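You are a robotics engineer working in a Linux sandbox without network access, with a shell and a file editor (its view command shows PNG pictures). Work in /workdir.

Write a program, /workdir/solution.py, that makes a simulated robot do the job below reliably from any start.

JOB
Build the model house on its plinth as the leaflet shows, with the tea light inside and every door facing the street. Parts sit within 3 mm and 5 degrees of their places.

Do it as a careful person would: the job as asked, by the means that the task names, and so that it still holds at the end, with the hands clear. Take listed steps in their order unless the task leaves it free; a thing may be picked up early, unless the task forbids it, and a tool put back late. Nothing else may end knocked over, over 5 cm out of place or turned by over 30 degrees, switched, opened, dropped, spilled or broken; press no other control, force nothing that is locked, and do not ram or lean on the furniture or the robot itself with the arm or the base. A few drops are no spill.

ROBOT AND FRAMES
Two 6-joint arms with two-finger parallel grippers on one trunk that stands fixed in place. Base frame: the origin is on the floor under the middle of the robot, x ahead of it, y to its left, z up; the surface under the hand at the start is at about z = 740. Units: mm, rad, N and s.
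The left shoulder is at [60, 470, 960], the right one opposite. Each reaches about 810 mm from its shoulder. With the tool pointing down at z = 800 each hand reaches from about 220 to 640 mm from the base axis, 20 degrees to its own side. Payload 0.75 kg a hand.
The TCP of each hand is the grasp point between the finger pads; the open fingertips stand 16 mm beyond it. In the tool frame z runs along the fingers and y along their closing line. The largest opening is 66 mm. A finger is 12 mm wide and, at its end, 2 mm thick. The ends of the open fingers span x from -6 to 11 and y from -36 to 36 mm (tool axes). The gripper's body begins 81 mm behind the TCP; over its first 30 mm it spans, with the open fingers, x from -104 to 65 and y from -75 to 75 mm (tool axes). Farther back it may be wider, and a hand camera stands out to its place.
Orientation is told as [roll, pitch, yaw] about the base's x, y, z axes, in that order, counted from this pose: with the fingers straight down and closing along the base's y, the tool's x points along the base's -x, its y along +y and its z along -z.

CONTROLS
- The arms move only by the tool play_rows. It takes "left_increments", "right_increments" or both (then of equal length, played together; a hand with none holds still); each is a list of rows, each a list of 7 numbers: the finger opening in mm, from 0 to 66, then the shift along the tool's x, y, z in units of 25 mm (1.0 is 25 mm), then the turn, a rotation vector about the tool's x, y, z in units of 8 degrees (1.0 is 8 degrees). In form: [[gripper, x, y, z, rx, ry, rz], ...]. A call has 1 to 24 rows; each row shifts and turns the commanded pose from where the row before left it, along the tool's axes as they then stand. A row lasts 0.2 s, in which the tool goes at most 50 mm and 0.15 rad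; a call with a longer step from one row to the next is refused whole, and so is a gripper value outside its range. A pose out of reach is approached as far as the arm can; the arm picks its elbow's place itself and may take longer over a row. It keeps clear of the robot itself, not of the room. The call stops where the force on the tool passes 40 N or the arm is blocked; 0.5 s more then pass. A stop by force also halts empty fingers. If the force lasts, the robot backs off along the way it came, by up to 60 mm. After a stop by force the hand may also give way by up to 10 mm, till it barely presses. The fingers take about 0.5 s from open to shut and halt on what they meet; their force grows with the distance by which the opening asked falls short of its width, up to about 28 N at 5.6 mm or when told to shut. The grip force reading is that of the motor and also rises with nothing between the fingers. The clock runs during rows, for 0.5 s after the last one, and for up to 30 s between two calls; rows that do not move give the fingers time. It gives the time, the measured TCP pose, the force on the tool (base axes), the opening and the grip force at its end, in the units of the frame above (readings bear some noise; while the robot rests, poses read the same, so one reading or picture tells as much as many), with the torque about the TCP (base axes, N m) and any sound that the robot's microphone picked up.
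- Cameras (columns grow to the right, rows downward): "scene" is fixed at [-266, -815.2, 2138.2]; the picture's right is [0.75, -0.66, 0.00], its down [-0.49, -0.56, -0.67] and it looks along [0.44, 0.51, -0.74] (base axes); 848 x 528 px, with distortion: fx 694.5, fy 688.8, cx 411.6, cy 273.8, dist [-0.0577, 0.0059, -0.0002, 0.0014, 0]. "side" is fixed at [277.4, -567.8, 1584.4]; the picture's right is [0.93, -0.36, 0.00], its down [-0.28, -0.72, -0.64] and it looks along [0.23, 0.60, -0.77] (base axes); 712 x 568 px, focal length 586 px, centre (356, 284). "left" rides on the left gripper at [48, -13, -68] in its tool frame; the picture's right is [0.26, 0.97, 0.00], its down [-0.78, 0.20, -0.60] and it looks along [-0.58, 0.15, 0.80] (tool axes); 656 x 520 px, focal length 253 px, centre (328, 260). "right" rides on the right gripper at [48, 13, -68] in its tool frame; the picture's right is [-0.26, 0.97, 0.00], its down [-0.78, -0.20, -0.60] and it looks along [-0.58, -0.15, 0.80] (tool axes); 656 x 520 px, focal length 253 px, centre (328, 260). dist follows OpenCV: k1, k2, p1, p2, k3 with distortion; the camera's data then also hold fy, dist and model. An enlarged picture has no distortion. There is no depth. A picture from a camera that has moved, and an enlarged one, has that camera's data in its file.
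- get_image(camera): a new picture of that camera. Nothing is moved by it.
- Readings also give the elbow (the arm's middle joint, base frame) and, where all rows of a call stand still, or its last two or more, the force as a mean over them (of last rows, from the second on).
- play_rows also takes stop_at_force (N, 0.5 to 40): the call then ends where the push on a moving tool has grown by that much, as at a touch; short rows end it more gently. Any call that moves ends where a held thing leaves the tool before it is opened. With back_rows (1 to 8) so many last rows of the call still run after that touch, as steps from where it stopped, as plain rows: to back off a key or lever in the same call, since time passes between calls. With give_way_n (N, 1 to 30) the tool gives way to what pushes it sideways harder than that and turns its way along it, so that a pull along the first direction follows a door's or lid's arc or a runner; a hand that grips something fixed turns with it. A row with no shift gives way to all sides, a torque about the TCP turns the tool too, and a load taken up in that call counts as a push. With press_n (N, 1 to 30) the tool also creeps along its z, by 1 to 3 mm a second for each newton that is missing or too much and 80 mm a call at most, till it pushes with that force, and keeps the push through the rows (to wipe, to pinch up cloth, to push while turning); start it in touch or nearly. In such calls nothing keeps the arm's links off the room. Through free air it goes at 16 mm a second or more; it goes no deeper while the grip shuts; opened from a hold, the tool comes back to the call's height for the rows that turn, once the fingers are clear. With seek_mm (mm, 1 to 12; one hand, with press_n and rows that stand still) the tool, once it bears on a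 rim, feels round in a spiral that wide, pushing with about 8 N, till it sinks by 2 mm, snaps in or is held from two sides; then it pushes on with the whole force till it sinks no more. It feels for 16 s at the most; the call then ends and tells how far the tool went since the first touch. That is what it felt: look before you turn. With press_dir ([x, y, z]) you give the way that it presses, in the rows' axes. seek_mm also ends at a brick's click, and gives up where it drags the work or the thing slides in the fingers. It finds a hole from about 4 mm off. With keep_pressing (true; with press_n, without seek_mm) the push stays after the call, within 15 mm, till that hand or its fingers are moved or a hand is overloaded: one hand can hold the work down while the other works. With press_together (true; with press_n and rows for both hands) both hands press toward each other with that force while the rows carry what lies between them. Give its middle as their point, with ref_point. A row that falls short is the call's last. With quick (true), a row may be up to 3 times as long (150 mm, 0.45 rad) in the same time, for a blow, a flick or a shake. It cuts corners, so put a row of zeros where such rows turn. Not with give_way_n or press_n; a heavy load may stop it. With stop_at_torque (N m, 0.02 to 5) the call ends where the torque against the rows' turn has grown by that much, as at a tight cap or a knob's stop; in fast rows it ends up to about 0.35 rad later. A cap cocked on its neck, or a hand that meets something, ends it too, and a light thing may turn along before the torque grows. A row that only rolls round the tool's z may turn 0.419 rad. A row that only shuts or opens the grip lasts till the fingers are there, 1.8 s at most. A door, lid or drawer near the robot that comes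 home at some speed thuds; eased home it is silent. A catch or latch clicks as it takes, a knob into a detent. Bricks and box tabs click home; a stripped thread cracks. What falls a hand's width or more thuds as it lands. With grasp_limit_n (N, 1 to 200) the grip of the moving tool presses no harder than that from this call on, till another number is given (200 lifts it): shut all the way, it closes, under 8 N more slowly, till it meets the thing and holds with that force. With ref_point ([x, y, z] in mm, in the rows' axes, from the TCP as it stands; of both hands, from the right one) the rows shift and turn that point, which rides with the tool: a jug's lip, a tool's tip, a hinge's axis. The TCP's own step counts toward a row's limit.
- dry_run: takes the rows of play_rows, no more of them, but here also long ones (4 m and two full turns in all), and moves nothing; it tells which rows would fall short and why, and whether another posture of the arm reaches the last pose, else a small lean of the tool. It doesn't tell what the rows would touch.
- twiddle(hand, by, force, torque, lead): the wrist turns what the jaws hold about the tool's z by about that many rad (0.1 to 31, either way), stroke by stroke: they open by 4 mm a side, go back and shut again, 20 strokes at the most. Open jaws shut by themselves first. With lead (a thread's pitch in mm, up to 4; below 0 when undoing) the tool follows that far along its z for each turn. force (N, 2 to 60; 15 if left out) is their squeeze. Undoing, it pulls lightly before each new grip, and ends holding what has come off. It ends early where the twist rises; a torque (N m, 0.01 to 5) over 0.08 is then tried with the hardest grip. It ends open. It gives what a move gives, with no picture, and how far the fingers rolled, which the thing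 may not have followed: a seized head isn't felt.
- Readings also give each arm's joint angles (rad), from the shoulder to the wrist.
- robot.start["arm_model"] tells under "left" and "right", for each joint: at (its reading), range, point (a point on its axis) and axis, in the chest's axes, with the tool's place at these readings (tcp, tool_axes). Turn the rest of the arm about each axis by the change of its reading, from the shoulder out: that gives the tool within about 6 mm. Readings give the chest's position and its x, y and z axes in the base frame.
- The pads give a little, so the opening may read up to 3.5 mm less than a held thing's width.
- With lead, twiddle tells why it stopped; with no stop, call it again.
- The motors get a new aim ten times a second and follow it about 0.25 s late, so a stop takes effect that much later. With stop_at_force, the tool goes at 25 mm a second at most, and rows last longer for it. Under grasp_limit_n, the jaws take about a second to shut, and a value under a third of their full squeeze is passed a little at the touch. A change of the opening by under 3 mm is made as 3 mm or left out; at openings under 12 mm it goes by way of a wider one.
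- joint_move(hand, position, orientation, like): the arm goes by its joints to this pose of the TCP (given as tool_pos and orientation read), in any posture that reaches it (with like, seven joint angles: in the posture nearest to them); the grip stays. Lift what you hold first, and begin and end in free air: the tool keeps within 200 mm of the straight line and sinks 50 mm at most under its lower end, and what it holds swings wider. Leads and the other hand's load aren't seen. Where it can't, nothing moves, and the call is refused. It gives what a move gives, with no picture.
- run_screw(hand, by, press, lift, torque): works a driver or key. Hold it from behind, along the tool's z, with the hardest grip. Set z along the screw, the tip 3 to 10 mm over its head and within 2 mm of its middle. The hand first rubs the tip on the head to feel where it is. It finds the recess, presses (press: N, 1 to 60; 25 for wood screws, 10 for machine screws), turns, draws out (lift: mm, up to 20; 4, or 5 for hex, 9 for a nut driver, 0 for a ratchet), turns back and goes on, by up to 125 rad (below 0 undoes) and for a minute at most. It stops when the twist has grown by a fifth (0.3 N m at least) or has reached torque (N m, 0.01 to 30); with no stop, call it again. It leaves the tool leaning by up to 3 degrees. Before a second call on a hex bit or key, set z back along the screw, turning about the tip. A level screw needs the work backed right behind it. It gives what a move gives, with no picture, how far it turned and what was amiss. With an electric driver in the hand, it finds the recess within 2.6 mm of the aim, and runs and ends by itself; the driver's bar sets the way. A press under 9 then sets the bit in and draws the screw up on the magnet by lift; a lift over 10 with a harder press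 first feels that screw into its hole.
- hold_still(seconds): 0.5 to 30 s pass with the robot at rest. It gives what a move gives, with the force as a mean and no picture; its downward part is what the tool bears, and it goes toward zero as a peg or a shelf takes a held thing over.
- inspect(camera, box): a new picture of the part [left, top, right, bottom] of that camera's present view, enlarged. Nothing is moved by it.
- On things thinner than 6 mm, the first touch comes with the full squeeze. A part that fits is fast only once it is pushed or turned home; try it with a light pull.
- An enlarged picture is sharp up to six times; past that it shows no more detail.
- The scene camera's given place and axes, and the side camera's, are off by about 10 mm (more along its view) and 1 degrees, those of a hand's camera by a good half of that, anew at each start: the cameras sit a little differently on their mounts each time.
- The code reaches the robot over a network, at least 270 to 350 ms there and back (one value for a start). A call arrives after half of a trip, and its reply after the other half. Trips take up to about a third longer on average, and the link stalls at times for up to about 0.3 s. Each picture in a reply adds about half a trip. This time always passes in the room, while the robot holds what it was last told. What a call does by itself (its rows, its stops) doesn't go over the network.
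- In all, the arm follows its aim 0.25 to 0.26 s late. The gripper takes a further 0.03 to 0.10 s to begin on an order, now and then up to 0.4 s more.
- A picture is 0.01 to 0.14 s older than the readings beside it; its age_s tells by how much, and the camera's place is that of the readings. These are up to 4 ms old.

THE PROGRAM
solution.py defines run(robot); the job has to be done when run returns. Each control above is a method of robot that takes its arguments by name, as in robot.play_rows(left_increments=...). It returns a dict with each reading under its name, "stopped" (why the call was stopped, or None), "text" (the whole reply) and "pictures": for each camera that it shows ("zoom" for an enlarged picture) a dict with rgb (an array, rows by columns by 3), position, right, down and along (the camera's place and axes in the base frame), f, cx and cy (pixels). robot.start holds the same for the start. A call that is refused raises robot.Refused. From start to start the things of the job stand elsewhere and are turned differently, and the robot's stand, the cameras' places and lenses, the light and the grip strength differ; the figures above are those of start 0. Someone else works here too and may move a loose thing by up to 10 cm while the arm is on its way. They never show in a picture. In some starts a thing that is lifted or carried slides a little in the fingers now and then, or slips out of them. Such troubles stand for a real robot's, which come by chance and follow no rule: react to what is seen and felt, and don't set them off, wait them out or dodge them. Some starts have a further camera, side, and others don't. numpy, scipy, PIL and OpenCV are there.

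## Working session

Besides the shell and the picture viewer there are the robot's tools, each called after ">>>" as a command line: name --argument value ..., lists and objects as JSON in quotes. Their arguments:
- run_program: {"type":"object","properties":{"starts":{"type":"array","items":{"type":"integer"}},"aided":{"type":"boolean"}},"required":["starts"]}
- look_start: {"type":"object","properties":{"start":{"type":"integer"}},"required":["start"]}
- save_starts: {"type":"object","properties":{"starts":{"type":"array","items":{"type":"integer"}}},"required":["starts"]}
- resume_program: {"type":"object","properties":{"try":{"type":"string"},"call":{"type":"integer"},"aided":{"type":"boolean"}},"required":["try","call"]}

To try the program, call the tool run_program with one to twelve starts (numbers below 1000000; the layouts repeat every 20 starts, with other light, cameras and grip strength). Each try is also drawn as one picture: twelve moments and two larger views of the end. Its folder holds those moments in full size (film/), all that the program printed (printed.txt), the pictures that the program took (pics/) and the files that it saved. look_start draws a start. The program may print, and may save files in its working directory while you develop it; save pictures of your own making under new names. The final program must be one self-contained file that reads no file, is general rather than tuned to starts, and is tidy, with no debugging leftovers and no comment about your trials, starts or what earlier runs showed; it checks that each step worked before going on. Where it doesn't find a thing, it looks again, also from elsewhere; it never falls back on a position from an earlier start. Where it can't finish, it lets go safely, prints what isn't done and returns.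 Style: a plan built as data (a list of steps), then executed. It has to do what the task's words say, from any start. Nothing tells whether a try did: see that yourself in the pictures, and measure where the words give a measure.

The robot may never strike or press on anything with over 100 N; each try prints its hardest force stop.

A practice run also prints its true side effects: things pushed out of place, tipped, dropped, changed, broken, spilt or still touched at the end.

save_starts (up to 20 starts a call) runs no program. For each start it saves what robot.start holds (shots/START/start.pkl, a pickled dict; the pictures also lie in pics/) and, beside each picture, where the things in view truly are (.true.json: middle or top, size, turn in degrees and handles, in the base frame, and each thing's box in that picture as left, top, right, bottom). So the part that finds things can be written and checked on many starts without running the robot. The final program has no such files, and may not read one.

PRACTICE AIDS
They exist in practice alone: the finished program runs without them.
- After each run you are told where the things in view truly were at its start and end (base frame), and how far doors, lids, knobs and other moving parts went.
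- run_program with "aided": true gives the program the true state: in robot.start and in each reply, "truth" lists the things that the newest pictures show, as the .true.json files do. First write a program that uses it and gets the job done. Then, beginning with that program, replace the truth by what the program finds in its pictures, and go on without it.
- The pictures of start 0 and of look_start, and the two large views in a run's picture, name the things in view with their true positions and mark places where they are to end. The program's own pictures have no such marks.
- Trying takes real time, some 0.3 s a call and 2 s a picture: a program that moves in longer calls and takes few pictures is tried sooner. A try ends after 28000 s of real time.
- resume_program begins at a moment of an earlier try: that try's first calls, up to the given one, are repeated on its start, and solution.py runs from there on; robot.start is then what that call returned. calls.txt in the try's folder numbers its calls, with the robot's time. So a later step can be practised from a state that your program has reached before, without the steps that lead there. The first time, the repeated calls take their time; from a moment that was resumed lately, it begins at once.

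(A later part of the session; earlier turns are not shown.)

>>> run_program --starts '[111,112,113,114,115,116,117,118,119,120]'

```text
start 111: the program ran to its end; ended at 1618 s after 649 calls; force stops 0; side effects: none; picture: runs/027_start111/film.png
truly, at the start (base frame, mm): tea light middle [440.0, 293.0, 762.0], turned 151.0 degrees; shop storey middle [471.0, 195.0, 771.0], turned 100.0 degrees; teal storey middle [642.0, 206.0, 771.0], turned -84.0 degrees; pink storey middle [671.0, 293.0, 770.0], turned 0.0 degrees; flower trough middle [599.0, 356.0, 762.0], turned -140.0 degrees; flower trough middle [519.0, 310.0, 763.0], turned 169.0 degrees; balcony floor middle [609.0, -166.0, 759.0], turned 67.0 degrees; balcony floor middle [595.0, -250.0, 759.0], turned -92.0 degrees; roof terrace middle [504.0, -335.0, 757.0], turned -92.0 degrees; stair hut middle [438.0, -143.0, 767.0], turned 49.0 degrees; water tank middle [466.0, -215.0, 769.0], turned 59.0 degrees; street lamp middle [614.0, -336.0, 810.0], turned -92.0 degrees; storey board middle [558.0, 218.0, 744.0], turned -90.0 degrees; street plinth middle [548.0, -22.0, 757.0], turned -90.0 degrees; balcony board middle [552.0, -248.0, 752.0], turned -92.0 degrees; orange t-shirt middle [559.0, 506.0, 772.0], its own corners (two of the hem, then the upper outer ends) [[563.0, 427.0, 741.0], [555.0, 499.0, 741.0], [657.0, 555.0, 741.0], [482.0, 451.0, 741.0]], the middle of its top edge [581.0, 590.0, 745.0], 20% lying open
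truly, at the end (base frame, mm): tea light middle [571.0, -23.0, 784.0], turned -44.0 degrees; shop storey middle [570.0, -22.0, 789.0], turned -90.0 degrees; teal storey middle [570.0, -21.0, 840.0], turned -90.0 degrees; pink storey middle [570.0, -21.0, 891.0], turned -90.0 degrees; flower trough middle [518.0, -22.0, 883.0], turned -90.0 degrees; flower trough middle [518.0, -21.0, 832.0], turned 90.0 degrees; balcony floor middle [558.0, -21.0, 868.0], turned -90.0 degrees; balcony floor middle [558.0, -22.0, 817.0], turned -90.0 degrees; roof terrace middle [570.0, -22.0, 917.0], turned 91.0 degrees; stair hut middle [590.0, -22.0, 940.0], turned -90.0 degrees; water tank middle [549.0, -22.0, 940.0], turned 90.0 degrees; street lamp middle [498.0, -70.0, 813.0], turned -90.0 degrees; balcony board middle [553.0, -249.0, 752.0], turned -92.0 degrees; checked napkin middle [572.0, -486.0, 765.0], its own corners [[546.0, -581.0, 759.0], [614.0, -477.0, 740.0], [524.0, -388.0, 740.0], [469.0, -525.0, 742.0]], 24% lying open; storey board middle [558.0, 218.0, 744.0], turned -90.0 degrees; orange t-shirt middle [559.0, 506.0, 772.0], its own corners (two of the hem, then the upper outer ends) [[563.0, 427.0, 741.0], [555.0, 499.0, 741.0], [657.0, 555.0, 741.0], [482.0, 451.0, 741.0]], the middle of its top edge [581.0, 590.0, 745.0], 20% lying open
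The house is built.

start 112: the program ran to its end; ended at 1462 s after 586 calls; force stops 0; side effects: none; picture: runs/027_start112/film.png
truly, at the start (base frame, mm): tea light middle [463.0, 222.0, 766.0], turned 105.0 degrees; shop storey middle [575.0, 131.0, 771.0], turned 165.0 degrees; teal storey middle [605.0, 330.0, 771.0], turned -14.0 degrees; pink storey middle [668.0, 133.0, 770.0], turned -21.0 degrees; flower trough middle [424.0, 123.0, 751.0], turned 68.0 degrees; flower trough middle [523.0, 284.0, 763.0], turned 138.0 degrees; balcony floor middle [595.0, -172.0, 760.0], turned -92.0 degrees; balcony floor middle [591.0, -262.0, 760.0], turned -92.0 degrees; roof terrace middle [500.0, -347.0, 758.0], turned -92.0 degrees; stair hut middle [482.0, -168.0, 770.0], turned -92.0 degrees; water tank middle [478.0, -258.0, 769.0], turned -92.0 degrees; street lamp middle [610.0, -348.0, 811.0], turned -92.0 degrees; balcony board middle [548.0, -261.0, 752.0], turned -92.0 degrees; street plinth middle [548.0, -22.0, 757.0], turned -90.0 degrees; storey board middle [558.0, 218.0, 744.0], turned -90.0 degrees
truly, at the end (base frame, mm): tea light middle [571.0, -23.0, 784.0], turned -6.0 degrees; shop storey middle [571.0, -22.0, 789.0], turned -90.0 degrees; teal storey middle [571.0, -21.0, 840.0], turned -90.0 degrees; pink storey middle [571.0, -22.0, 891.0], turned -90.0 degrees; flower trough middle [519.0, -22.0, 832.0], turned -90.0 degrees; flower trough middle [520.0, -22.0, 883.0], turned 91.0 degrees; balcony floor middle [559.0, -22.0, 817.0], turned -90.0 degrees; balcony floor middle [559.0, -21.0, 868.0], turned -90.0 degrees; roof terrace middle [570.0, -22.0, 917.0], turned -90.0 degrees; stair hut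 middle [591.0, -22.0, 940.0], turned -90.0 degrees; water tank middle [550.0, -22.0, 940.0], turned -90.0 degrees; street lamp middle [498.0, -70.0, 813.0], turned 3.0 degrees; balcony board middle [549.0, -260.0, 752.0], turned -92.0 degrees; storey board middle [558.0, 218.0, 744.0], turned -90.0 degrees; orange t-shirt middle [559.0, 506.0, 772.0], its own corners (two of the hem, then the upper outer ends) [[563.0, 427.0, 741.0], [555.0, 499.0, 741.0], [657.0, 555.0, 741.0], [482.0, 451.0, 741.0]], the middle of its top edge [581.0, 590.0, 745.0], 20% lying open; checked napkin middle [573.0, -483.0, 764.0], its own corners [[555.0, -579.0, 751.0], [614.0, -477.0, 740.0], [524.0, -388.0, 740.0], [470.0, -526.0, 741.0]], 24% lying open
The house is built.

start 113: the program ran to its end; ended at 1818 s after 739 calls; force stops 0; side effects: none; picture: runs/027_start113/film.png
truly, at the start (base frame, mm): tea light middle [459.0, 103.0, 766.0], turned 23.0 degrees; shop storey middle [586.0, 136.0, 771.0], turned -92.0 degrees; teal storey middle [589.0, 224.0, 771.0], turned -92.0 degrees; pink storey middle [622.0, 303.0, 771.0], turned -101.0 degrees; flower trough middle [535.0, 322.0, 763.0], turned -179.0 degrees; flower trough middle [458.0, 345.0, 763.0], turned -12.0 degrees; balcony floor middle [610.0, -136.0, 759.0], turned 85.0 degrees; balcony floor middle [582.0, -247.0, 759.0], turned 176.0 degrees; roof terrace middle [521.0, -344.0, 757.0], turned -93.0 degrees; stair hut middle [515.0, -140.0, 769.0], turned 72.0 degrees; water tank middle [504.0, -245.0, 769.0], turned -177.0 degrees; street lamp middle [631.0, -347.0, 810.0], turned -93.0 degrees; storey board middle [544.0, 226.0, 744.0], turned -92.0 degrees; balcony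 board middle [571.0, -258.0, 752.0], turned -93.0 degrees; street plinth middle [548.0, -22.0, 757.0], turned -90.0 degrees; orange t-shirt middle [559.0, 506.0, 772.0], its own corners (two of the hem, then the upper outer ends) [[563.0, 427.0, 741.0], [555.0, 499.0, 741.0], [657.0, 555.0, 741.0], [482.0, 451.0, 741.0]], the middle of its top edge [581.0, 590.0, 745.0], 20% lying open
truly, at the end (base frame, mm): tea light middle [570.0, -23.0, 784.0], turned 10.0 degrees; shop storey middle [570.0, -22.0, 789.0], turned -90.0 degrees; teal storey middle [570.0, -22.0, 840.0], turned -91.0 degrees; pink storey middle [570.0, -23.0, 891.0], turned -91.0 degrees; flower trough middle [519.0, -21.0, 883.0], turned 90.0 degrees; flower trough middle [519.0, -22.0, 832.0], turned -90.0 degrees; balcony floor middle [558.0, -22.0, 868.0], turned -91.0 degrees; balcony floor middle [558.0, -22.0, 817.0], turned -90.0 degrees; roof terrace middle [570.0, -23.0, 917.0], turned -90.0 degrees; stair hut middle [591.0, -23.0, 940.0], turned -90.0 degrees; water tank middle [550.0, -22.0, 940.0], turned 89.0 degrees; street lamp middle [498.0, -70.0, 813.0], turned -90.0 degrees; balcony board middle [571.0, -258.0, 752.0], turned -93.0 degrees; storey board middle [544.0, 226.0, 744.0], turned -92.0 degrees; orange t-shirt middle [559.0, 506.0, 772.0], its own corners (two of the hem, then the upper outer ends) [[563.0, 427.0, 741.0], [555.0, 499.0, 741.0], [657.0, 555.0, 741.0], [482.0, 451.0, 741.0]], the middle of its top edge [581.0, 590.0, 745.0], 20% lying open; checked napkin middle [572.0, -486.0, 765.0], its own corners [[547.0, -581.0, 759.0], [614.0, -477.0, 740.0], [522.0, -389.0, 740.0], [469.0, -525.0, 742.0]], 24% lying open
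Mishap: stopped in row 7 (right hand): the held thing left the tool; the commanded pose is now the measured one.
The house is built.

start 114: the program ran to its end; ended at 1770 s after 679 calls; force stops 0; side effects: none; picture: runs/027_start114/film.png
truly, at the start (base frame, mm): tea light middle [491.0, 120.0, 766.0], turned -123.0 degrees; shop storey middle [600.0, 105.0, 771.0], turned 120.0 degrees; teal storey middle [545.0, 219.0, 771.0], turned 15.0 degrees; pink storey middle [553.0, 348.0, 771.0], turned -26.0 degrees; flower trough middle [424.0, 268.0, 751.0], turned 61.0 degrees; flower trough middle [446.0, 145.0, 763.0], turned -97.0 degrees; balcony floor middle [639.0, -162.0, 760.0], turned 53.0 degrees; balcony floor middle [601.0, -262.0, 760.0], turned -90.0 degrees; roof terrace middle [513.0, -350.0, 758.0], turned -90.0 degrees; stair hut middle [487.0, -121.0, 767.0], turned 168.0 degrees; water tank middle [476.0, -212.0, 769.0], turned 148.0 degrees; street lamp middle [623.0, -347.0, 811.0], turned -90.0 degrees; street plinth middle [548.0, -22.0, 757.0], turned -90.0 degrees; balcony board middle [558.0, -262.0, 752.0], turned -90.0 degrees; storey board middle [557.0, 221.0, 744.0], turned -95.0 degrees
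truly, at the end (base frame, mm): tea light middle [571.0, -22.0, 784.0], turned -139.0 degrees; shop storey middle [570.0, -22.0, 789.0], turned -90.0 degrees; teal storey middle [570.0, -23.0, 840.0], turned -89.0 degrees; pink storey middle [570.0, -22.0, 891.0], turned -89.0 degrees; flower trough middle [518.0, -24.0, 883.0], turned -89.0 degrees; flower trough middle [519.0, -22.0, 832.0], turned -89.0 degrees; balcony floor middle [558.0, -23.0, 868.0], turned -89.0 degrees; balcony floor middle [558.0, -22.0, 817.0], turned -90.0 degrees; roof terrace middle [569.0, -22.0, 917.0], turned -89.0 degrees; stair hut middle [590.0, -21.0, 940.0], turned -89.0 degrees; water tank middle [549.0, -22.0, 940.0], turned 91.0 degrees; street lamp middle [498.0, -70.0, 813.0], turned -90.0 degrees; balcony board middle [558.0, -262.0, 752.0], turned -90.0 degrees; checked napkin middle [573.0, -484.0, 764.0], its own corners [[550.0, -581.0, 760.0], [616.0, -477.0, 740.0], [524.0, -388.0, 740.0], [470.0, -526.0, 741.0]], 24% lying open; storey board middle [557.0, 221.0, 744.0], turned -95.0 degrees; orange t-shirt middle [559.0, 506.0, 772.0], its own corners (two of the hem, then the upper outer ends) [[563.0, 427.0, 741.0], [555.0, 499.0, 741.0], [657.0, 555.0, 741.0], [482.0, 451.0, 741.0]], the middle of its top edge [581.0, 590.0, 745.0], 20% lying open
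The house is built.

start 115: the program ran to its end; ended at 1588 s after 618 calls; force stops 0; side effects: none; picture: runs/027_start115/film.png
truly, at the start (base frame, mm): tea light middle [502.0, 77.0, 763.0], turned 2.0 degrees; shop storey middle [629.0, 101.0, 771.0], turned -121.0 degrees; teal storey middle [626.0, 198.0, 771.0], turned 85.0 degrees; pink storey middle [605.0, 345.0, 771.0], turned -177.0 degrees; flower trough middle [516.0, 215.0, 763.0], turned -53.0 degrees; flower trough middle [495.0, 280.0, 763.0], turned -60.0 degrees; balcony floor middle [602.0, -163.0, 759.0], turned -87.0 degrees; balcony floor middle [607.0, -253.0, 759.0], turned -87.0 degrees; roof terrace middle [541.0, -335.0, 757.0], turned -83.0 degrees; stair hut middle [467.0, -145.0, 769.0], turned 63.0 degrees; water tank middle [494.0, -259.0, 769.0], turned -87.0 degrees; street lamp middle [633.0, -337.0, 810.0], turned -87.0 degrees; storey board middle [558.0, 218.0, 744.0], turned -90.0 degrees; street plinth middle [548.0, -22.0, 757.0], turned -90.0 degrees; balcony board middle [564.0, -255.0, 752.0], turned -87.0 degrees; orange t-shirt middle [559.0, 506.0, 772.0], its own corners (two of the hem, then the upper outer ends) [[563.0, 427.0, 741.0], [555.0, 499.0, 741.0], [657.0, 555.0, 741.0], [482.0, 451.0, 741.0]], the middle of its top edge [581.0, 590.0, 745.0], 20% lying open
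truly, at the end (base frame, mm): tea light middle [570.0, -22.0, 784.0], turned 48.0 degrees; shop storey middle [570.0, -22.0, 789.0], turned -90.0 degrees; teal storey middle [570.0, -21.0, 840.0], turned -90.0 degrees; pink storey middle [570.0, -21.0, 891.0], turned -90.0 degrees; flower trough middle [519.0, -22.0, 832.0], turned -90.0 degrees; flower trough middle [519.0, -21.0, 883.0], turned -90.0 degrees; balcony floor middle [558.0, -22.0, 817.0], turned -90.0 degrees; balcony floor middle [558.0, -21.0, 868.0], turned -90.0 degrees; roof terrace middle [570.0, -21.0, 917.0], turned 89.0 degrees; stair hut middle [591.0, -21.0, 940.0], turned -91.0 degrees; water tank middle [550.0, -20.0, 940.0], turned -91.0 degrees; street lamp middle [498.0, -70.0, 813.0], turned -88.0 degrees; balcony board middle [565.0, -255.0, 752.0], turned -87.0 degrees; orange t-shirt middle [559.0, 506.0, 772.0], its own corners (two of the hem, then the upper outer ends) [[563.0, 427.0, 741.0], [555.0, 499.0, 741.0], [657.0, 555.0, 741.0], [482.0, 451.0, 741.0]], the middle of its top edge [581.0, 590.0, 745.0], 20% lying open; storey board middle [558.0, 218.0, 744.0], turned -90.0 degrees; checked napkin middle [572.0, -486.0, 765.0], its own corners [[546.0, -581.0, 759.0], [614.0, -477.0, 740.0], [523.0, -389.0, 740.0], [469.0, -525.0, 742.0]], 24% lying open
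The house is built.

start 116: the program ran to its end; ended at 1779 s after 701 calls; force stops 0; side effects: none; picture: runs/027_start116/film.png
truly, at the start (base frame, mm): tea light middle [442.0, 115.0, 763.0], turned 45.0 degrees; shop storey middle [442.0, 213.0, 770.0], turned 67.0 degrees; teal storey middle [642.0, 206.0, 771.0], turned 85.0 degrees; pink storey middle [612.0, 356.0, 770.0], turned -88.0 degrees; flower trough middle [541.0, 235.0, 763.0], turned 153.0 degrees; flower trough middle [482.0, 343.0, 763.0], turned 112.0 degrees; balcony floor middle [603.0, -150.0, 759.0], turned -84.0 degrees; balcony floor middle [602.0, -221.0, 759.0], turned -87.0 degrees; roof terrace middle [533.0, -336.0, 757.0], turned -84.0 degrees; stair hut middle [446.0, -189.0, 767.0], turned 149.0 degrees; water tank middle [499.0, -251.0, 769.0], turned -84.0 degrees; street lamp middle [642.0, -322.0, 810.0], turned -84.0 degrees; storey board middle [558.0, 218.0, 744.0], turned -90.0 degrees; street plinth middle [548.0, -22.0, 757.0], turned -90.0 degrees; balcony board middle [569.0, -244.0, 752.0], turned -84.0 degrees; orange t-shirt middle [559.0, 506.0, 772.0], its own corners (two of the hem, then the upper outer ends) [[563.0, 427.0, 741.0], [555.0, 499.0, 741.0], [657.0, 555.0, 741.0], [482.0, 451.0, 741.0]], the middle of its top edge [581.0, 590.0, 745.0], 20% lying open
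truly, at the end (base frame, mm): tea light middle [571.0, -22.0, 784.0], turned -167.0 degrees; shop storey middle [570.0, -22.0, 789.0], turned -90.0 degrees; teal storey middle [571.0, -21.0, 840.0], turned -90.0 degrees; pink storey middle [571.0, -21.0, 891.0], turned -90.0 degrees; flower trough middle [520.0, -22.0, 883.0], turned 90.0 degrees; flower trough middle [518.0, -22.0, 832.0], turned 90.0 degrees; balcony floor middle [558.0, -22.0, 817.0], turned -90.0 degrees; balcony floor middle [559.0, -22.0, 868.0], turned -90.0 degrees; roof terrace middle [571.0, -21.0, 917.0], turned 90.0 degrees; stair hut middle [592.0, -21.0, 940.0], turned -90.0 degrees; water tank middle [551.0, -21.0, 940.0], turned -90.0 degrees; street lamp middle [498.0, -70.0, 813.0], turned -1.0 degrees; balcony board middle [569.0, -244.0, 752.0], turned -84.0 degrees; orange t-shirt middle [559.0, 506.0, 772.0], its own corners (two of the hem, then the upper outer ends) [[563.0, 427.0, 741.0], [555.0, 499.0, 741.0], [657.0, 555.0, 741.0], [482.0, 451.0, 741.0]], the middle of its top edge [581.0, 590.0, 745.0], 20% lying open; checked napkin middle [572.0, -486.0, 765.0], its own corners [[546.0, -581.0, 759.0], [614.0, -477.0, 740.0], [524.0, -388.0, 740.0], [469.0, -525.0, 742.0]], 24% lying open; storey board middle [558.0, 218.0, 744.0], turned -90.0 degrees
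The house is built.

start 117: the program ran to its end; ended at 1583 s after 611 calls; force stops 0; side effects: none; picture: runs/027_start117/film.png
truly, at the start (base frame, mm): tea light middle [486.0, 77.0, 762.0], turned 76.0 degrees; shop storey middle [658.0, 85.0, 768.0], turned 104.0 degrees; teal storey middle [475.0, 356.0, 770.0], turned -157.0 degrees; pink storey middle [592.0, 356.0, 770.0], turned -30.0 degrees; flower trough middle [569.0, 228.0, 763.0], turned -55.0 degrees; flower trough middle [559.0, 160.0, 763.0], turned -177.0 degrees; balcony floor middle [601.0, -172.0, 760.0], turned -90.0 degrees; balcony floor middle [601.0, -262.0, 760.0], turned -90.0 degrees; roof terrace middle [513.0, -350.0, 758.0], turned -90.0 degrees; stair hut middle [485.0, -193.0, 770.0], turned 47.0 degrees; water tank middle [488.0, -262.0, 769.0], turned -90.0 degrees; street lamp middle [623.0, -347.0, 811.0], turned -90.0 degrees; street plinth middle [548.0, -22.0, 757.0], turned -90.0 degrees; storey board middle [558.0, 218.0, 744.0], turned -90.0 degrees; balcony board middle [558.0, -262.0, 752.0], turned -90.0 degrees
truly, at the end (base frame, mm): tea light middle [570.0, -23.0, 784.0], turned 125.0 degrees; shop storey middle [570.0, -22.0, 789.0], turned -90.0 degrees; teal storey middle [571.0, -22.0, 840.0], turned -90.0 degrees; pink storey middle [570.0, -22.0, 891.0], turned -90.0 degrees; flower trough middle [519.0, -22.0, 883.0], turned -90.0 degrees; flower trough middle [519.0, -21.0, 832.0], turned -90.0 degrees; balcony floor middle [559.0, -22.0, 817.0], turned -90.0 degrees; balcony floor middle [558.0, -22.0, 868.0], turned -90.0 degrees; roof terrace middle [570.0, -21.0, 917.0], turned -90.0 degrees; stair hut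 middle [590.0, -21.0, 940.0], turned -90.0 degrees; water tank middle [550.0, -21.0, 940.0], turned -90.0 degrees; street lamp middle [498.0, -70.0, 813.0], turned -90.0 degrees; balcony board middle [558.0, -262.0, 752.0], turned -90.0 degrees; orange t-shirt middle [559.0, 506.0, 772.0], its own corners (two of the hem, then the upper outer ends) [[563.0, 427.0, 741.0], [555.0, 499.0, 741.0], [657.0, 555.0, 741.0], [482.0, 451.0, 741.0]], the middle of its top edge [581.0, 590.0, 745.0], 20% lying open; storey board middle [558.0, 218.0, 744.0], turned -90.0 degrees; checked napkin middle [573.0, -484.0, 764.0], its own corners [[554.0, -579.0, 753.0], [616.0, -478.0, 740.0], [524.0, -388.0, 740.0], [470.0, -526.0, 741.0]], 24% lying open
Mishap: the tank sits badly in the hand.
The house is built.

start 118: the program ran to its end; ended at 1826 s after 712 calls; force stops 0; side effects: none; picture: runs/027_start118/film.png
truly, at the start (base frame, mm): tea light middle [442.0, 164.0, 763.0], turned -94.0 degrees; shop storey middle [538.0, 114.0, 771.0], turned -71.0 degrees; teal storey middle [667.0, 201.0, 771.0], turned 59.0 degrees; pink storey middle [635.0, 356.0, 770.0], turned -172.0 degrees; flower trough middle [636.0, 89.0, 763.0], turned 127.0 degrees; flower trough middle [558.0, 318.0, 763.0], turned -174.0 degrees; balcony floor middle [583.0, -164.0, 760.0], turned -63.0 degrees; balcony floor middle [658.0, -262.0, 760.0], turned 95.0 degrees; roof terrace middle [489.0, -288.0, 758.0], turned 176.0 degrees; stair hut middle [457.0, -118.0, 766.0], turned 174.0 degrees; water tank middle [469.0, -193.0, 769.0], turned -154.0 degrees; street lamp middle [623.0, -347.0, 811.0], turned -90.0 degrees; storey board middle [558.0,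 218.0, 744.0], turned -90.0 degrees; street plinth middle [548.0, -22.0, 757.0], turned -90.0 degrees; balcony board middle [558.0, -262.0, 752.0], turned -90.0 degrees; orange t-shirt middle [559.0, 506.0, 772.0], its own corners (two of the hem, then the upper outer ends) [[563.0, 427.0, 741.0], [555.0, 499.0, 741.0], [657.0, 555.0, 741.0], [482.0, 451.0, 741.0]], the middle of its top edge [581.0, 590.0, 745.0], 20% lying open
truly, at the end (base frame, mm): tea light middle [570.0, -22.0, 784.0], turned 39.0 degrees; shop storey middle [570.0, -22.0, 789.0], turned -90.0 degrees; teal storey middle [570.0, -22.0, 840.0], turned -90.0 degrees; pink storey middle [569.0, -22.0, 891.0], turned -90.0 degrees; flower trough middle [518.0, -23.0, 883.0], turned -90.0 degrees; flower trough middle [518.0, -23.0, 832.0], turned 89.0 degrees; balcony floor middle [558.0, -23.0, 817.0], turned -90.0 degrees; balcony floor middle [557.0, -22.0, 868.0], turned -90.0 degrees; roof terrace middle [569.0, -22.0, 917.0], turned 90.0 degrees; stair hut middle [589.0, -23.0, 940.0], turned -90.0 degrees; water tank middle [549.0, -23.0, 940.0], turned 90.0 degrees; street lamp middle [498.0, -70.0, 813.0], turned -89.0 degrees; balcony board middle [558.0, -262.0, 752.0], turned -90.0 degrees; checked napkin middle [573.0, -483.0, 764.0], its own corners [[551.0, -581.0, 755.0], [614.0, -477.0, 740.0], [524.0, -388.0, 740.0], [470.0, -527.0, 741.0]], 24% lying open; storey board middle [558.0, 218.0, 744.0], turned -90.0 degrees; orange t-shirt middle [559.0, 506.0, 772.0], its own corners (two of the hem, then the upper outer ends) [[563.0, 427.0, 741.0], [555.0, 499.0, 741.0], [657.0, 555.0, 741.0], [482.0, 451.0, 741.0]], the middle of its top edge [581.0, 590.0, 745.0], 20% lying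 open
Mishap: stopped in row 18 (right hand): the held thing left the tool; the commanded pose is now the measured one.
The house is built.

start 119: the program ran to its end; ended at 1548 s after 624 calls; force stops 0; side effects: none; picture: runs/027_start119/film.png
truly, at the start (base frame, mm): tea light middle [525.0, 112.0, 766.0], turned 167.0 degrees; shop storey middle [648.0, 144.0, 771.0], turned -101.0 degrees; teal storey middle [530.0, 202.0, 771.0], turned -83.0 degrees; pink storey middle [597.0, 337.0, 771.0], turned 165.0 degrees; flower trough middle [471.0, 112.0, 763.0], turned -78.0 degrees; flower trough middle [441.0, 232.0, 761.0], turned 164.0 degrees; balcony floor middle [611.0, -153.0, 759.0], turned -91.0 degrees; balcony floor middle [609.0, -243.0, 759.0], turned -91.0 degrees; roof terrace middle [519.0, -328.0, 757.0], turned -91.0 degrees; stair hut middle [442.0, -143.0, 766.0], turned 36.0 degrees; water tank middle [496.0, -240.0, 769.0], turned -91.0 degrees; street lamp middle [629.0, -328.0, 810.0], turned -91.0 degrees; balcony board middle [566.0, -242.0, 752.0], turned -91.0 degrees; street plinth middle [548.0, -22.0, 757.0], turned -90.0 degrees; storey board middle [558.0, 218.0, 744.0], turned -90.0 degrees; checked napkin middle [572.0, -486.0, 765.0], its own corners [[546.0, -581.0, 759.0], [614.0, -477.0, 740.0], [524.0, -388.0, 740.0], [469.0, -525.0, 742.0]], 24% lying open
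truly, at the end (base frame, mm): tea light middle [569.0, -22.0, 784.0], turned 137.0 degrees; shop storey middle [570.0, -22.0, 789.0], turned -90.0 degrees; teal storey middle [571.0, -22.0, 840.0], turned -90.0 degrees; pink storey middle [571.0, -21.0, 891.0], turned -90.0 degrees; flower trough middle [519.0, -23.0, 832.0], turned -89.0 degrees; flower trough middle [519.0, -21.0, 883.0], turned 90.0 degrees; balcony floor middle [558.0, -22.0, 817.0], turned -90.0 degrees; balcony floor middle [559.0, -22.0, 868.0], turned -90.0 degrees; roof terrace middle [571.0, -21.0, 917.0], turned -90.0 degrees; stair hut middle [591.0, -22.0, 940.0], turned -90.0 degrees; water tank middle [551.0, -22.0, 940.0], turned -90.0 degrees; street lamp middle [498.0, -70.0, 813.0], turned -90.0 degrees; storey board middle [558.0, 218.0, 744.0], turned -90.0 degrees; orange t-shirt middle [559.0, 506.0, 772.0], its own corners (two of the hem, then the upper outer ends) [[563.0, 427.0, 741.0], [555.0, 499.0, 741.0], [657.0, 555.0, 741.0], [482.0, 451.0, 741.0]], the middle of its top edge [581.0, 590.0, 745.0], 20% lying open; balcony board middle [565.0, -242.0, 752.0], turned -92.0 degrees; checked napkin middle [572.0, -486.0, 765.0], its own corners [[546.0, -581.0, 759.0], [614.0, -477.0, 740.0], [524.0, -388.0, 740.0], [469.0, -525.0, 742.0]], 24% lying open
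The house is built.

start 120: the program ran to its end; ended at 1657 s after 673 calls; force stops 0; side effects: none; picture: runs/027_start120/film.png
truly, at the start (base frame, mm): tea light middle [468.0, 336.0, 766.0], turned 155.0 degrees; shop storey middle [574.0, 116.0, 771.0], turned -90.0 degrees; teal storey middle [603.0, 218.0, 771.0], turned -90.0 degrees; pink storey middle [654.0, 324.0, 771.0], turned -67.0 degrees; flower trough middle [494.0, 228.0, 763.0], turned -146.0 degrees; flower trough middle [530.0, 332.0, 763.0], turned -127.0 degrees; balcony floor middle [601.0, -172.0, 760.0], turned -90.0 degrees; balcony floor middle [601.0, -262.0, 760.0], turned -90.0 degrees; roof terrace middle [513.0, -350.0, 758.0], turned -90.0 degrees; stair hut middle [467.0, -161.0, 770.0], turned 15.0 degrees; water tank middle [488.0, -262.0, 769.0], turned -90.0 degrees; street lamp middle [623.0, -347.0, 811.0], turned -90.0 degrees; storey board middle [558.0, 218.0, 744.0], turned -90.0 degrees; street plinth middle [548.0, -22.0, 757.0], turned -90.0 degrees; orange t-shirt middle [559.0, 506.0, 772.0], its own corners (two of the hem, then the upper outer ends) [[563.0, 427.0, 741.0], [555.0, 499.0, 741.0], [657.0, 555.0, 741.0], [482.0, 451.0, 741.0]], the middle of its top edge [581.0, 590.0, 745.0], 20% lying open
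truly, at the end (base frame, mm): tea light middle [570.0, -23.0, 784.0], turned 34.0 degrees; shop storey middle [570.0, -22.0, 789.0], turned -90.0 degrees; teal storey middle [570.0, -22.0, 840.0], turned -90.0 degrees; pink storey middle [570.0, -22.0, 891.0], turned -90.0 degrees; flower trough middle [518.0, -22.0, 832.0], turned -90.0 degrees; flower trough middle [519.0, -22.0, 883.0], turned 91.0 degrees; balcony floor middle [558.0, -22.0, 868.0], turned -90.0 degrees; balcony floor middle [558.0, -22.0, 817.0], turned -90.0 degrees; roof terrace middle [570.0, -22.0, 917.0], turned -90.0 degrees; stair hut middle [590.0, -23.0, 940.0], turned -90.0 degrees; water tank middle [550.0, -22.0, 940.0], turned -90.0 degrees; street lamp middle [498.0, -70.0, 812.0], turned 0.0 degrees; balcony board middle [558.0, -262.0, 752.0], turned -90.0 degrees; orange t-shirt middle [559.0, 506.0, 772.0], its own corners (two of the hem, then the upper outer ends) [[563.0, 427.0, 741.0], [555.0, 499.0, 741.0], [657.0, 555.0, 741.0], [482.0, 451.0, 741.0]], the middle of its top edge [581.0, 590.0, 745.0], 20% lying open; checked napkin middle [573.0, -484.0, 765.0], its own corners [[551.0, -582.0, 761.0], [613.0, -478.0, 740.0], [524.0, -388.0, 740.0], [470.0, -526.0, 741.0]], 24% lying open; storey board middle [558.0, 218.0, 744.0], turned -90.0 degrees
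The house is built.
```

```bash
cd /workdir && cmp solution.py /tmp/final_027.py && cmp solution.py runs/027_start111/solution.py && echo same; grep -n -i -E "start [0-9]|run [0-9]|trial|debug|todo|earlier|layout" solution.py; grep -n -E "^(import|from) " solution.py; sed -n 1,30p solution.py; grep -n -A32 "^STEPS" solution.py; cat runs/027_start1*/printed.txt
```

```text
same
1699:# The part goes on an earlier one, at seat in that one's frame. It comes in from entry (counted from the seat),
7:import itertools
8:from collections import namedtuple
9:from functools import cache, cached_property, partial
11:import cv2
12:import numpy as np
13:from scipy.spatial import ConvexHull
14:from scipy.spatial.transform import Rotation
"""Builds the model house on its plinth, guided by the two hand cameras.

The leaflet's order is the list STEPS. The parts are found by fitting their shapes to pictures, each is brought
to its place by way of as many regrasps as it needs, and a step counts as done only once it is seen to be.
"""

import itertools
from collections import namedtuple
from functools import cache, cached_property, partial

import cv2
import numpy as np
from scipy.spatial import ConvexHull
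from scipy.spatial.transform import Rotation

# ----------------------------------------------------------------------------------------------
# Rigid motions, as 4 x 4 matrices. Lengths are in mm.
# ----------------------------------------------------------------------------------------------

DEG = np.pi / 180
X, Y, Z = np.eye(3)
RANDOM = np.random.default_rng(0)


def shift(x=0.0, y=0.0, z=0.0):
    pose = np.eye(4)
    pose[:3, 3] = x, y, z
    return pose


1702:STEPS = [
1703-    Step("tea light", "tea light", "plinth", HOUSE_SITE, (0, 0, 24), 5),
1704-    Step("shop", "shop storey", "plinth", HOUSE_SITE, (0, 0, 24), 8),
1705-    Step("lower floor", "floor", "shop", (0, 0, 40), (0, 0, 20), 6),
1706-    Step("teal storey", "teal storey", "lower floor", (0, 0, 11), (0, 0, 24), 8),
1707-    Step("lower trough", "trough", "lower floor", (-52, 0, 11), (-6, 0, 26), 11, push=-1.0),
1708-    Step("upper floor", "floor", "teal storey", (0, 0, 40), (0, 0, 20), 6),
1709-    Step("pink storey", "pink storey", "upper floor", (0, 0, 11), (0, 0, 24), 8),
1710-    Step("upper trough", "trough", "upper floor", (-52, 0, 11), (-6, 0, 26), 11, push=-1.0),
1711-    Step("roof", "roof", "pink storey", (0, 0, 40), (0, 0, 20), 6),
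1712-    Step("stair hut", "hut", "roof", (BAY, 0, 11), (0, 0, 24), 8),
1713-    Step("water tank", "tank", "roof", (-BAY, 0, 11), (-6, 0, 24), 8),
1714-    Step("street lamp", "lamp", "plinth", LAMP_HOLE - 14 * Z, (0, 0, 30), 14),
1715-]
1716-
1717-
1718-# ----------------------------------------------------------------------------------------------
1719-# Carrying the steps out
1720-# ----------------------------------------------------------------------------------------------
1721-
1722-MOVES_PER_STEP, FINAL_CHECKS = 26, 2
1723-AIMS = np.concatenate([np.zeros((2, 3)), circle(1.5, 0, 6)[[0, 3, 1, 4, 2, 5]]])
1724-SEATED_WITHIN = spread((2.6, 2.6, 3.0), (3.5, 3.5, 4))
1725-
1726-
1727-class Builder:
1728-    def __init__(self, robot):
1729-        self.arms = {hand: Arm(robot, hand) for hand in ("right", "left")}
1730-        self.site = Site(self.arms)
1731-        self.built, self.places, self.lost, self.alarms = {}, {}, [], []
1732-        self.working, self.house_in_doubt = self.arms["left"], False
1733-
1734-    def loose_parts(self, name=None):
The house is built.
The house is built.
Mishap: stopped in row 7 (right hand): the held thing left the tool; the commanded pose is now the measured one.
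The house is built.
The house is built.
The house is built.
The house is built.
Mishap: the tank sits badly in the hand.
The house is built.
Mishap: stopped in row 18 (right hand): the held thing left the tool; the commanded pose is now the measured one.
The house is built.
The house is built.
The house is built.
```

View /workdir/runs/027_start118/film.png

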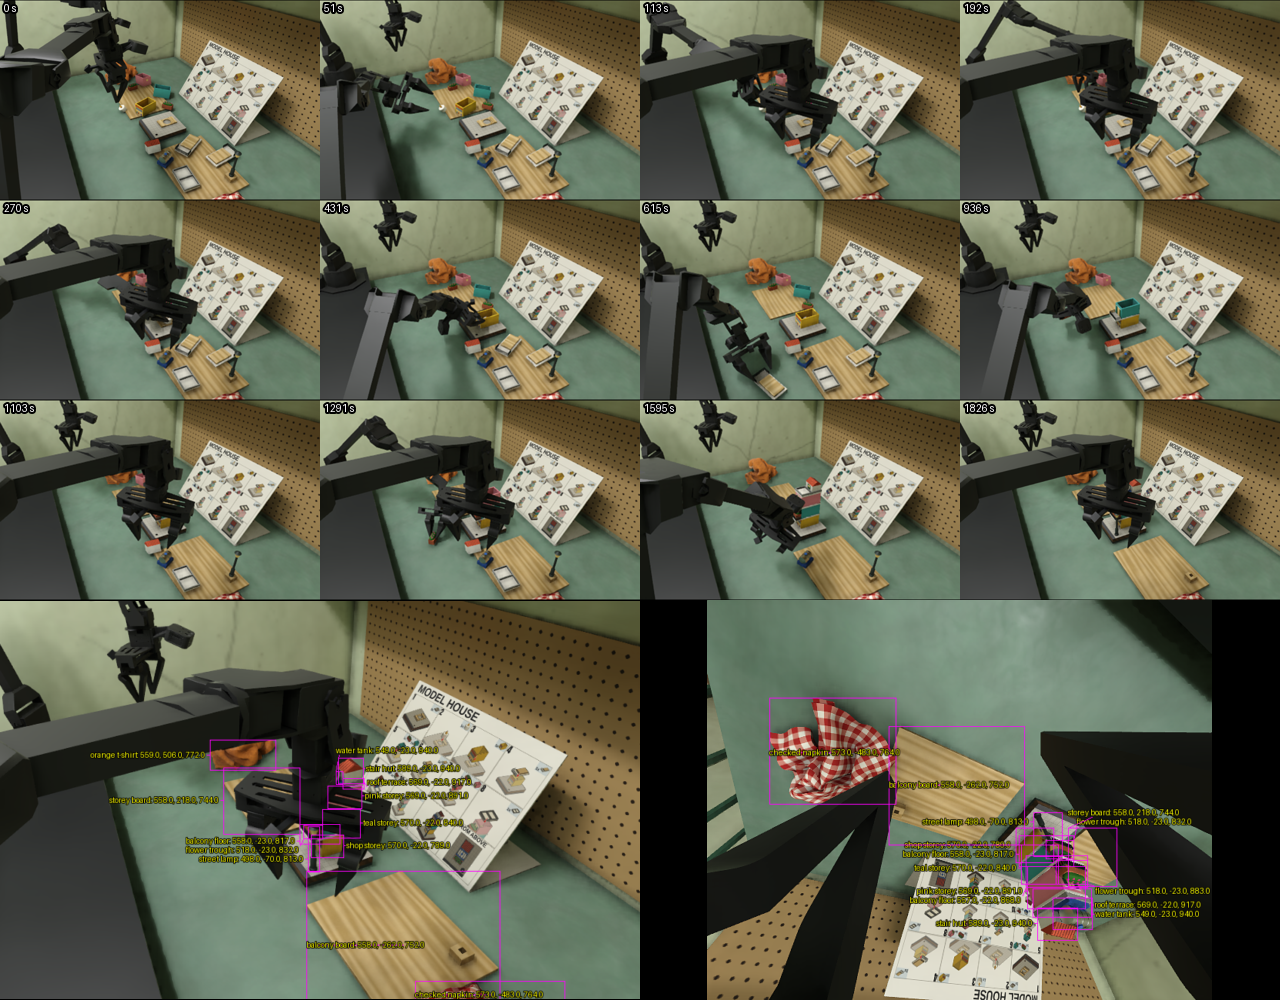

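View /workdir/runs/027_start113/film.png

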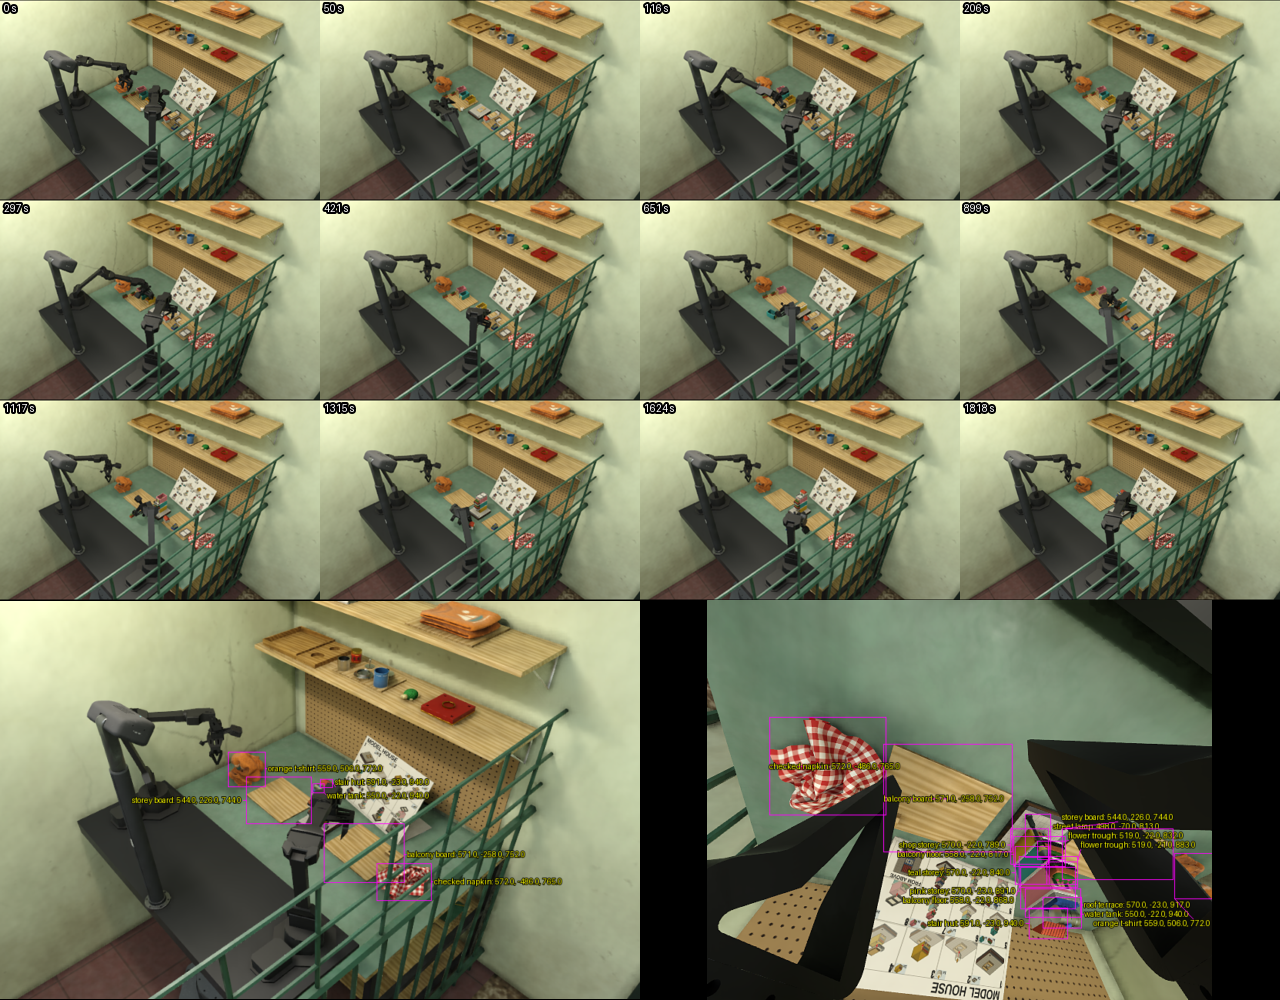

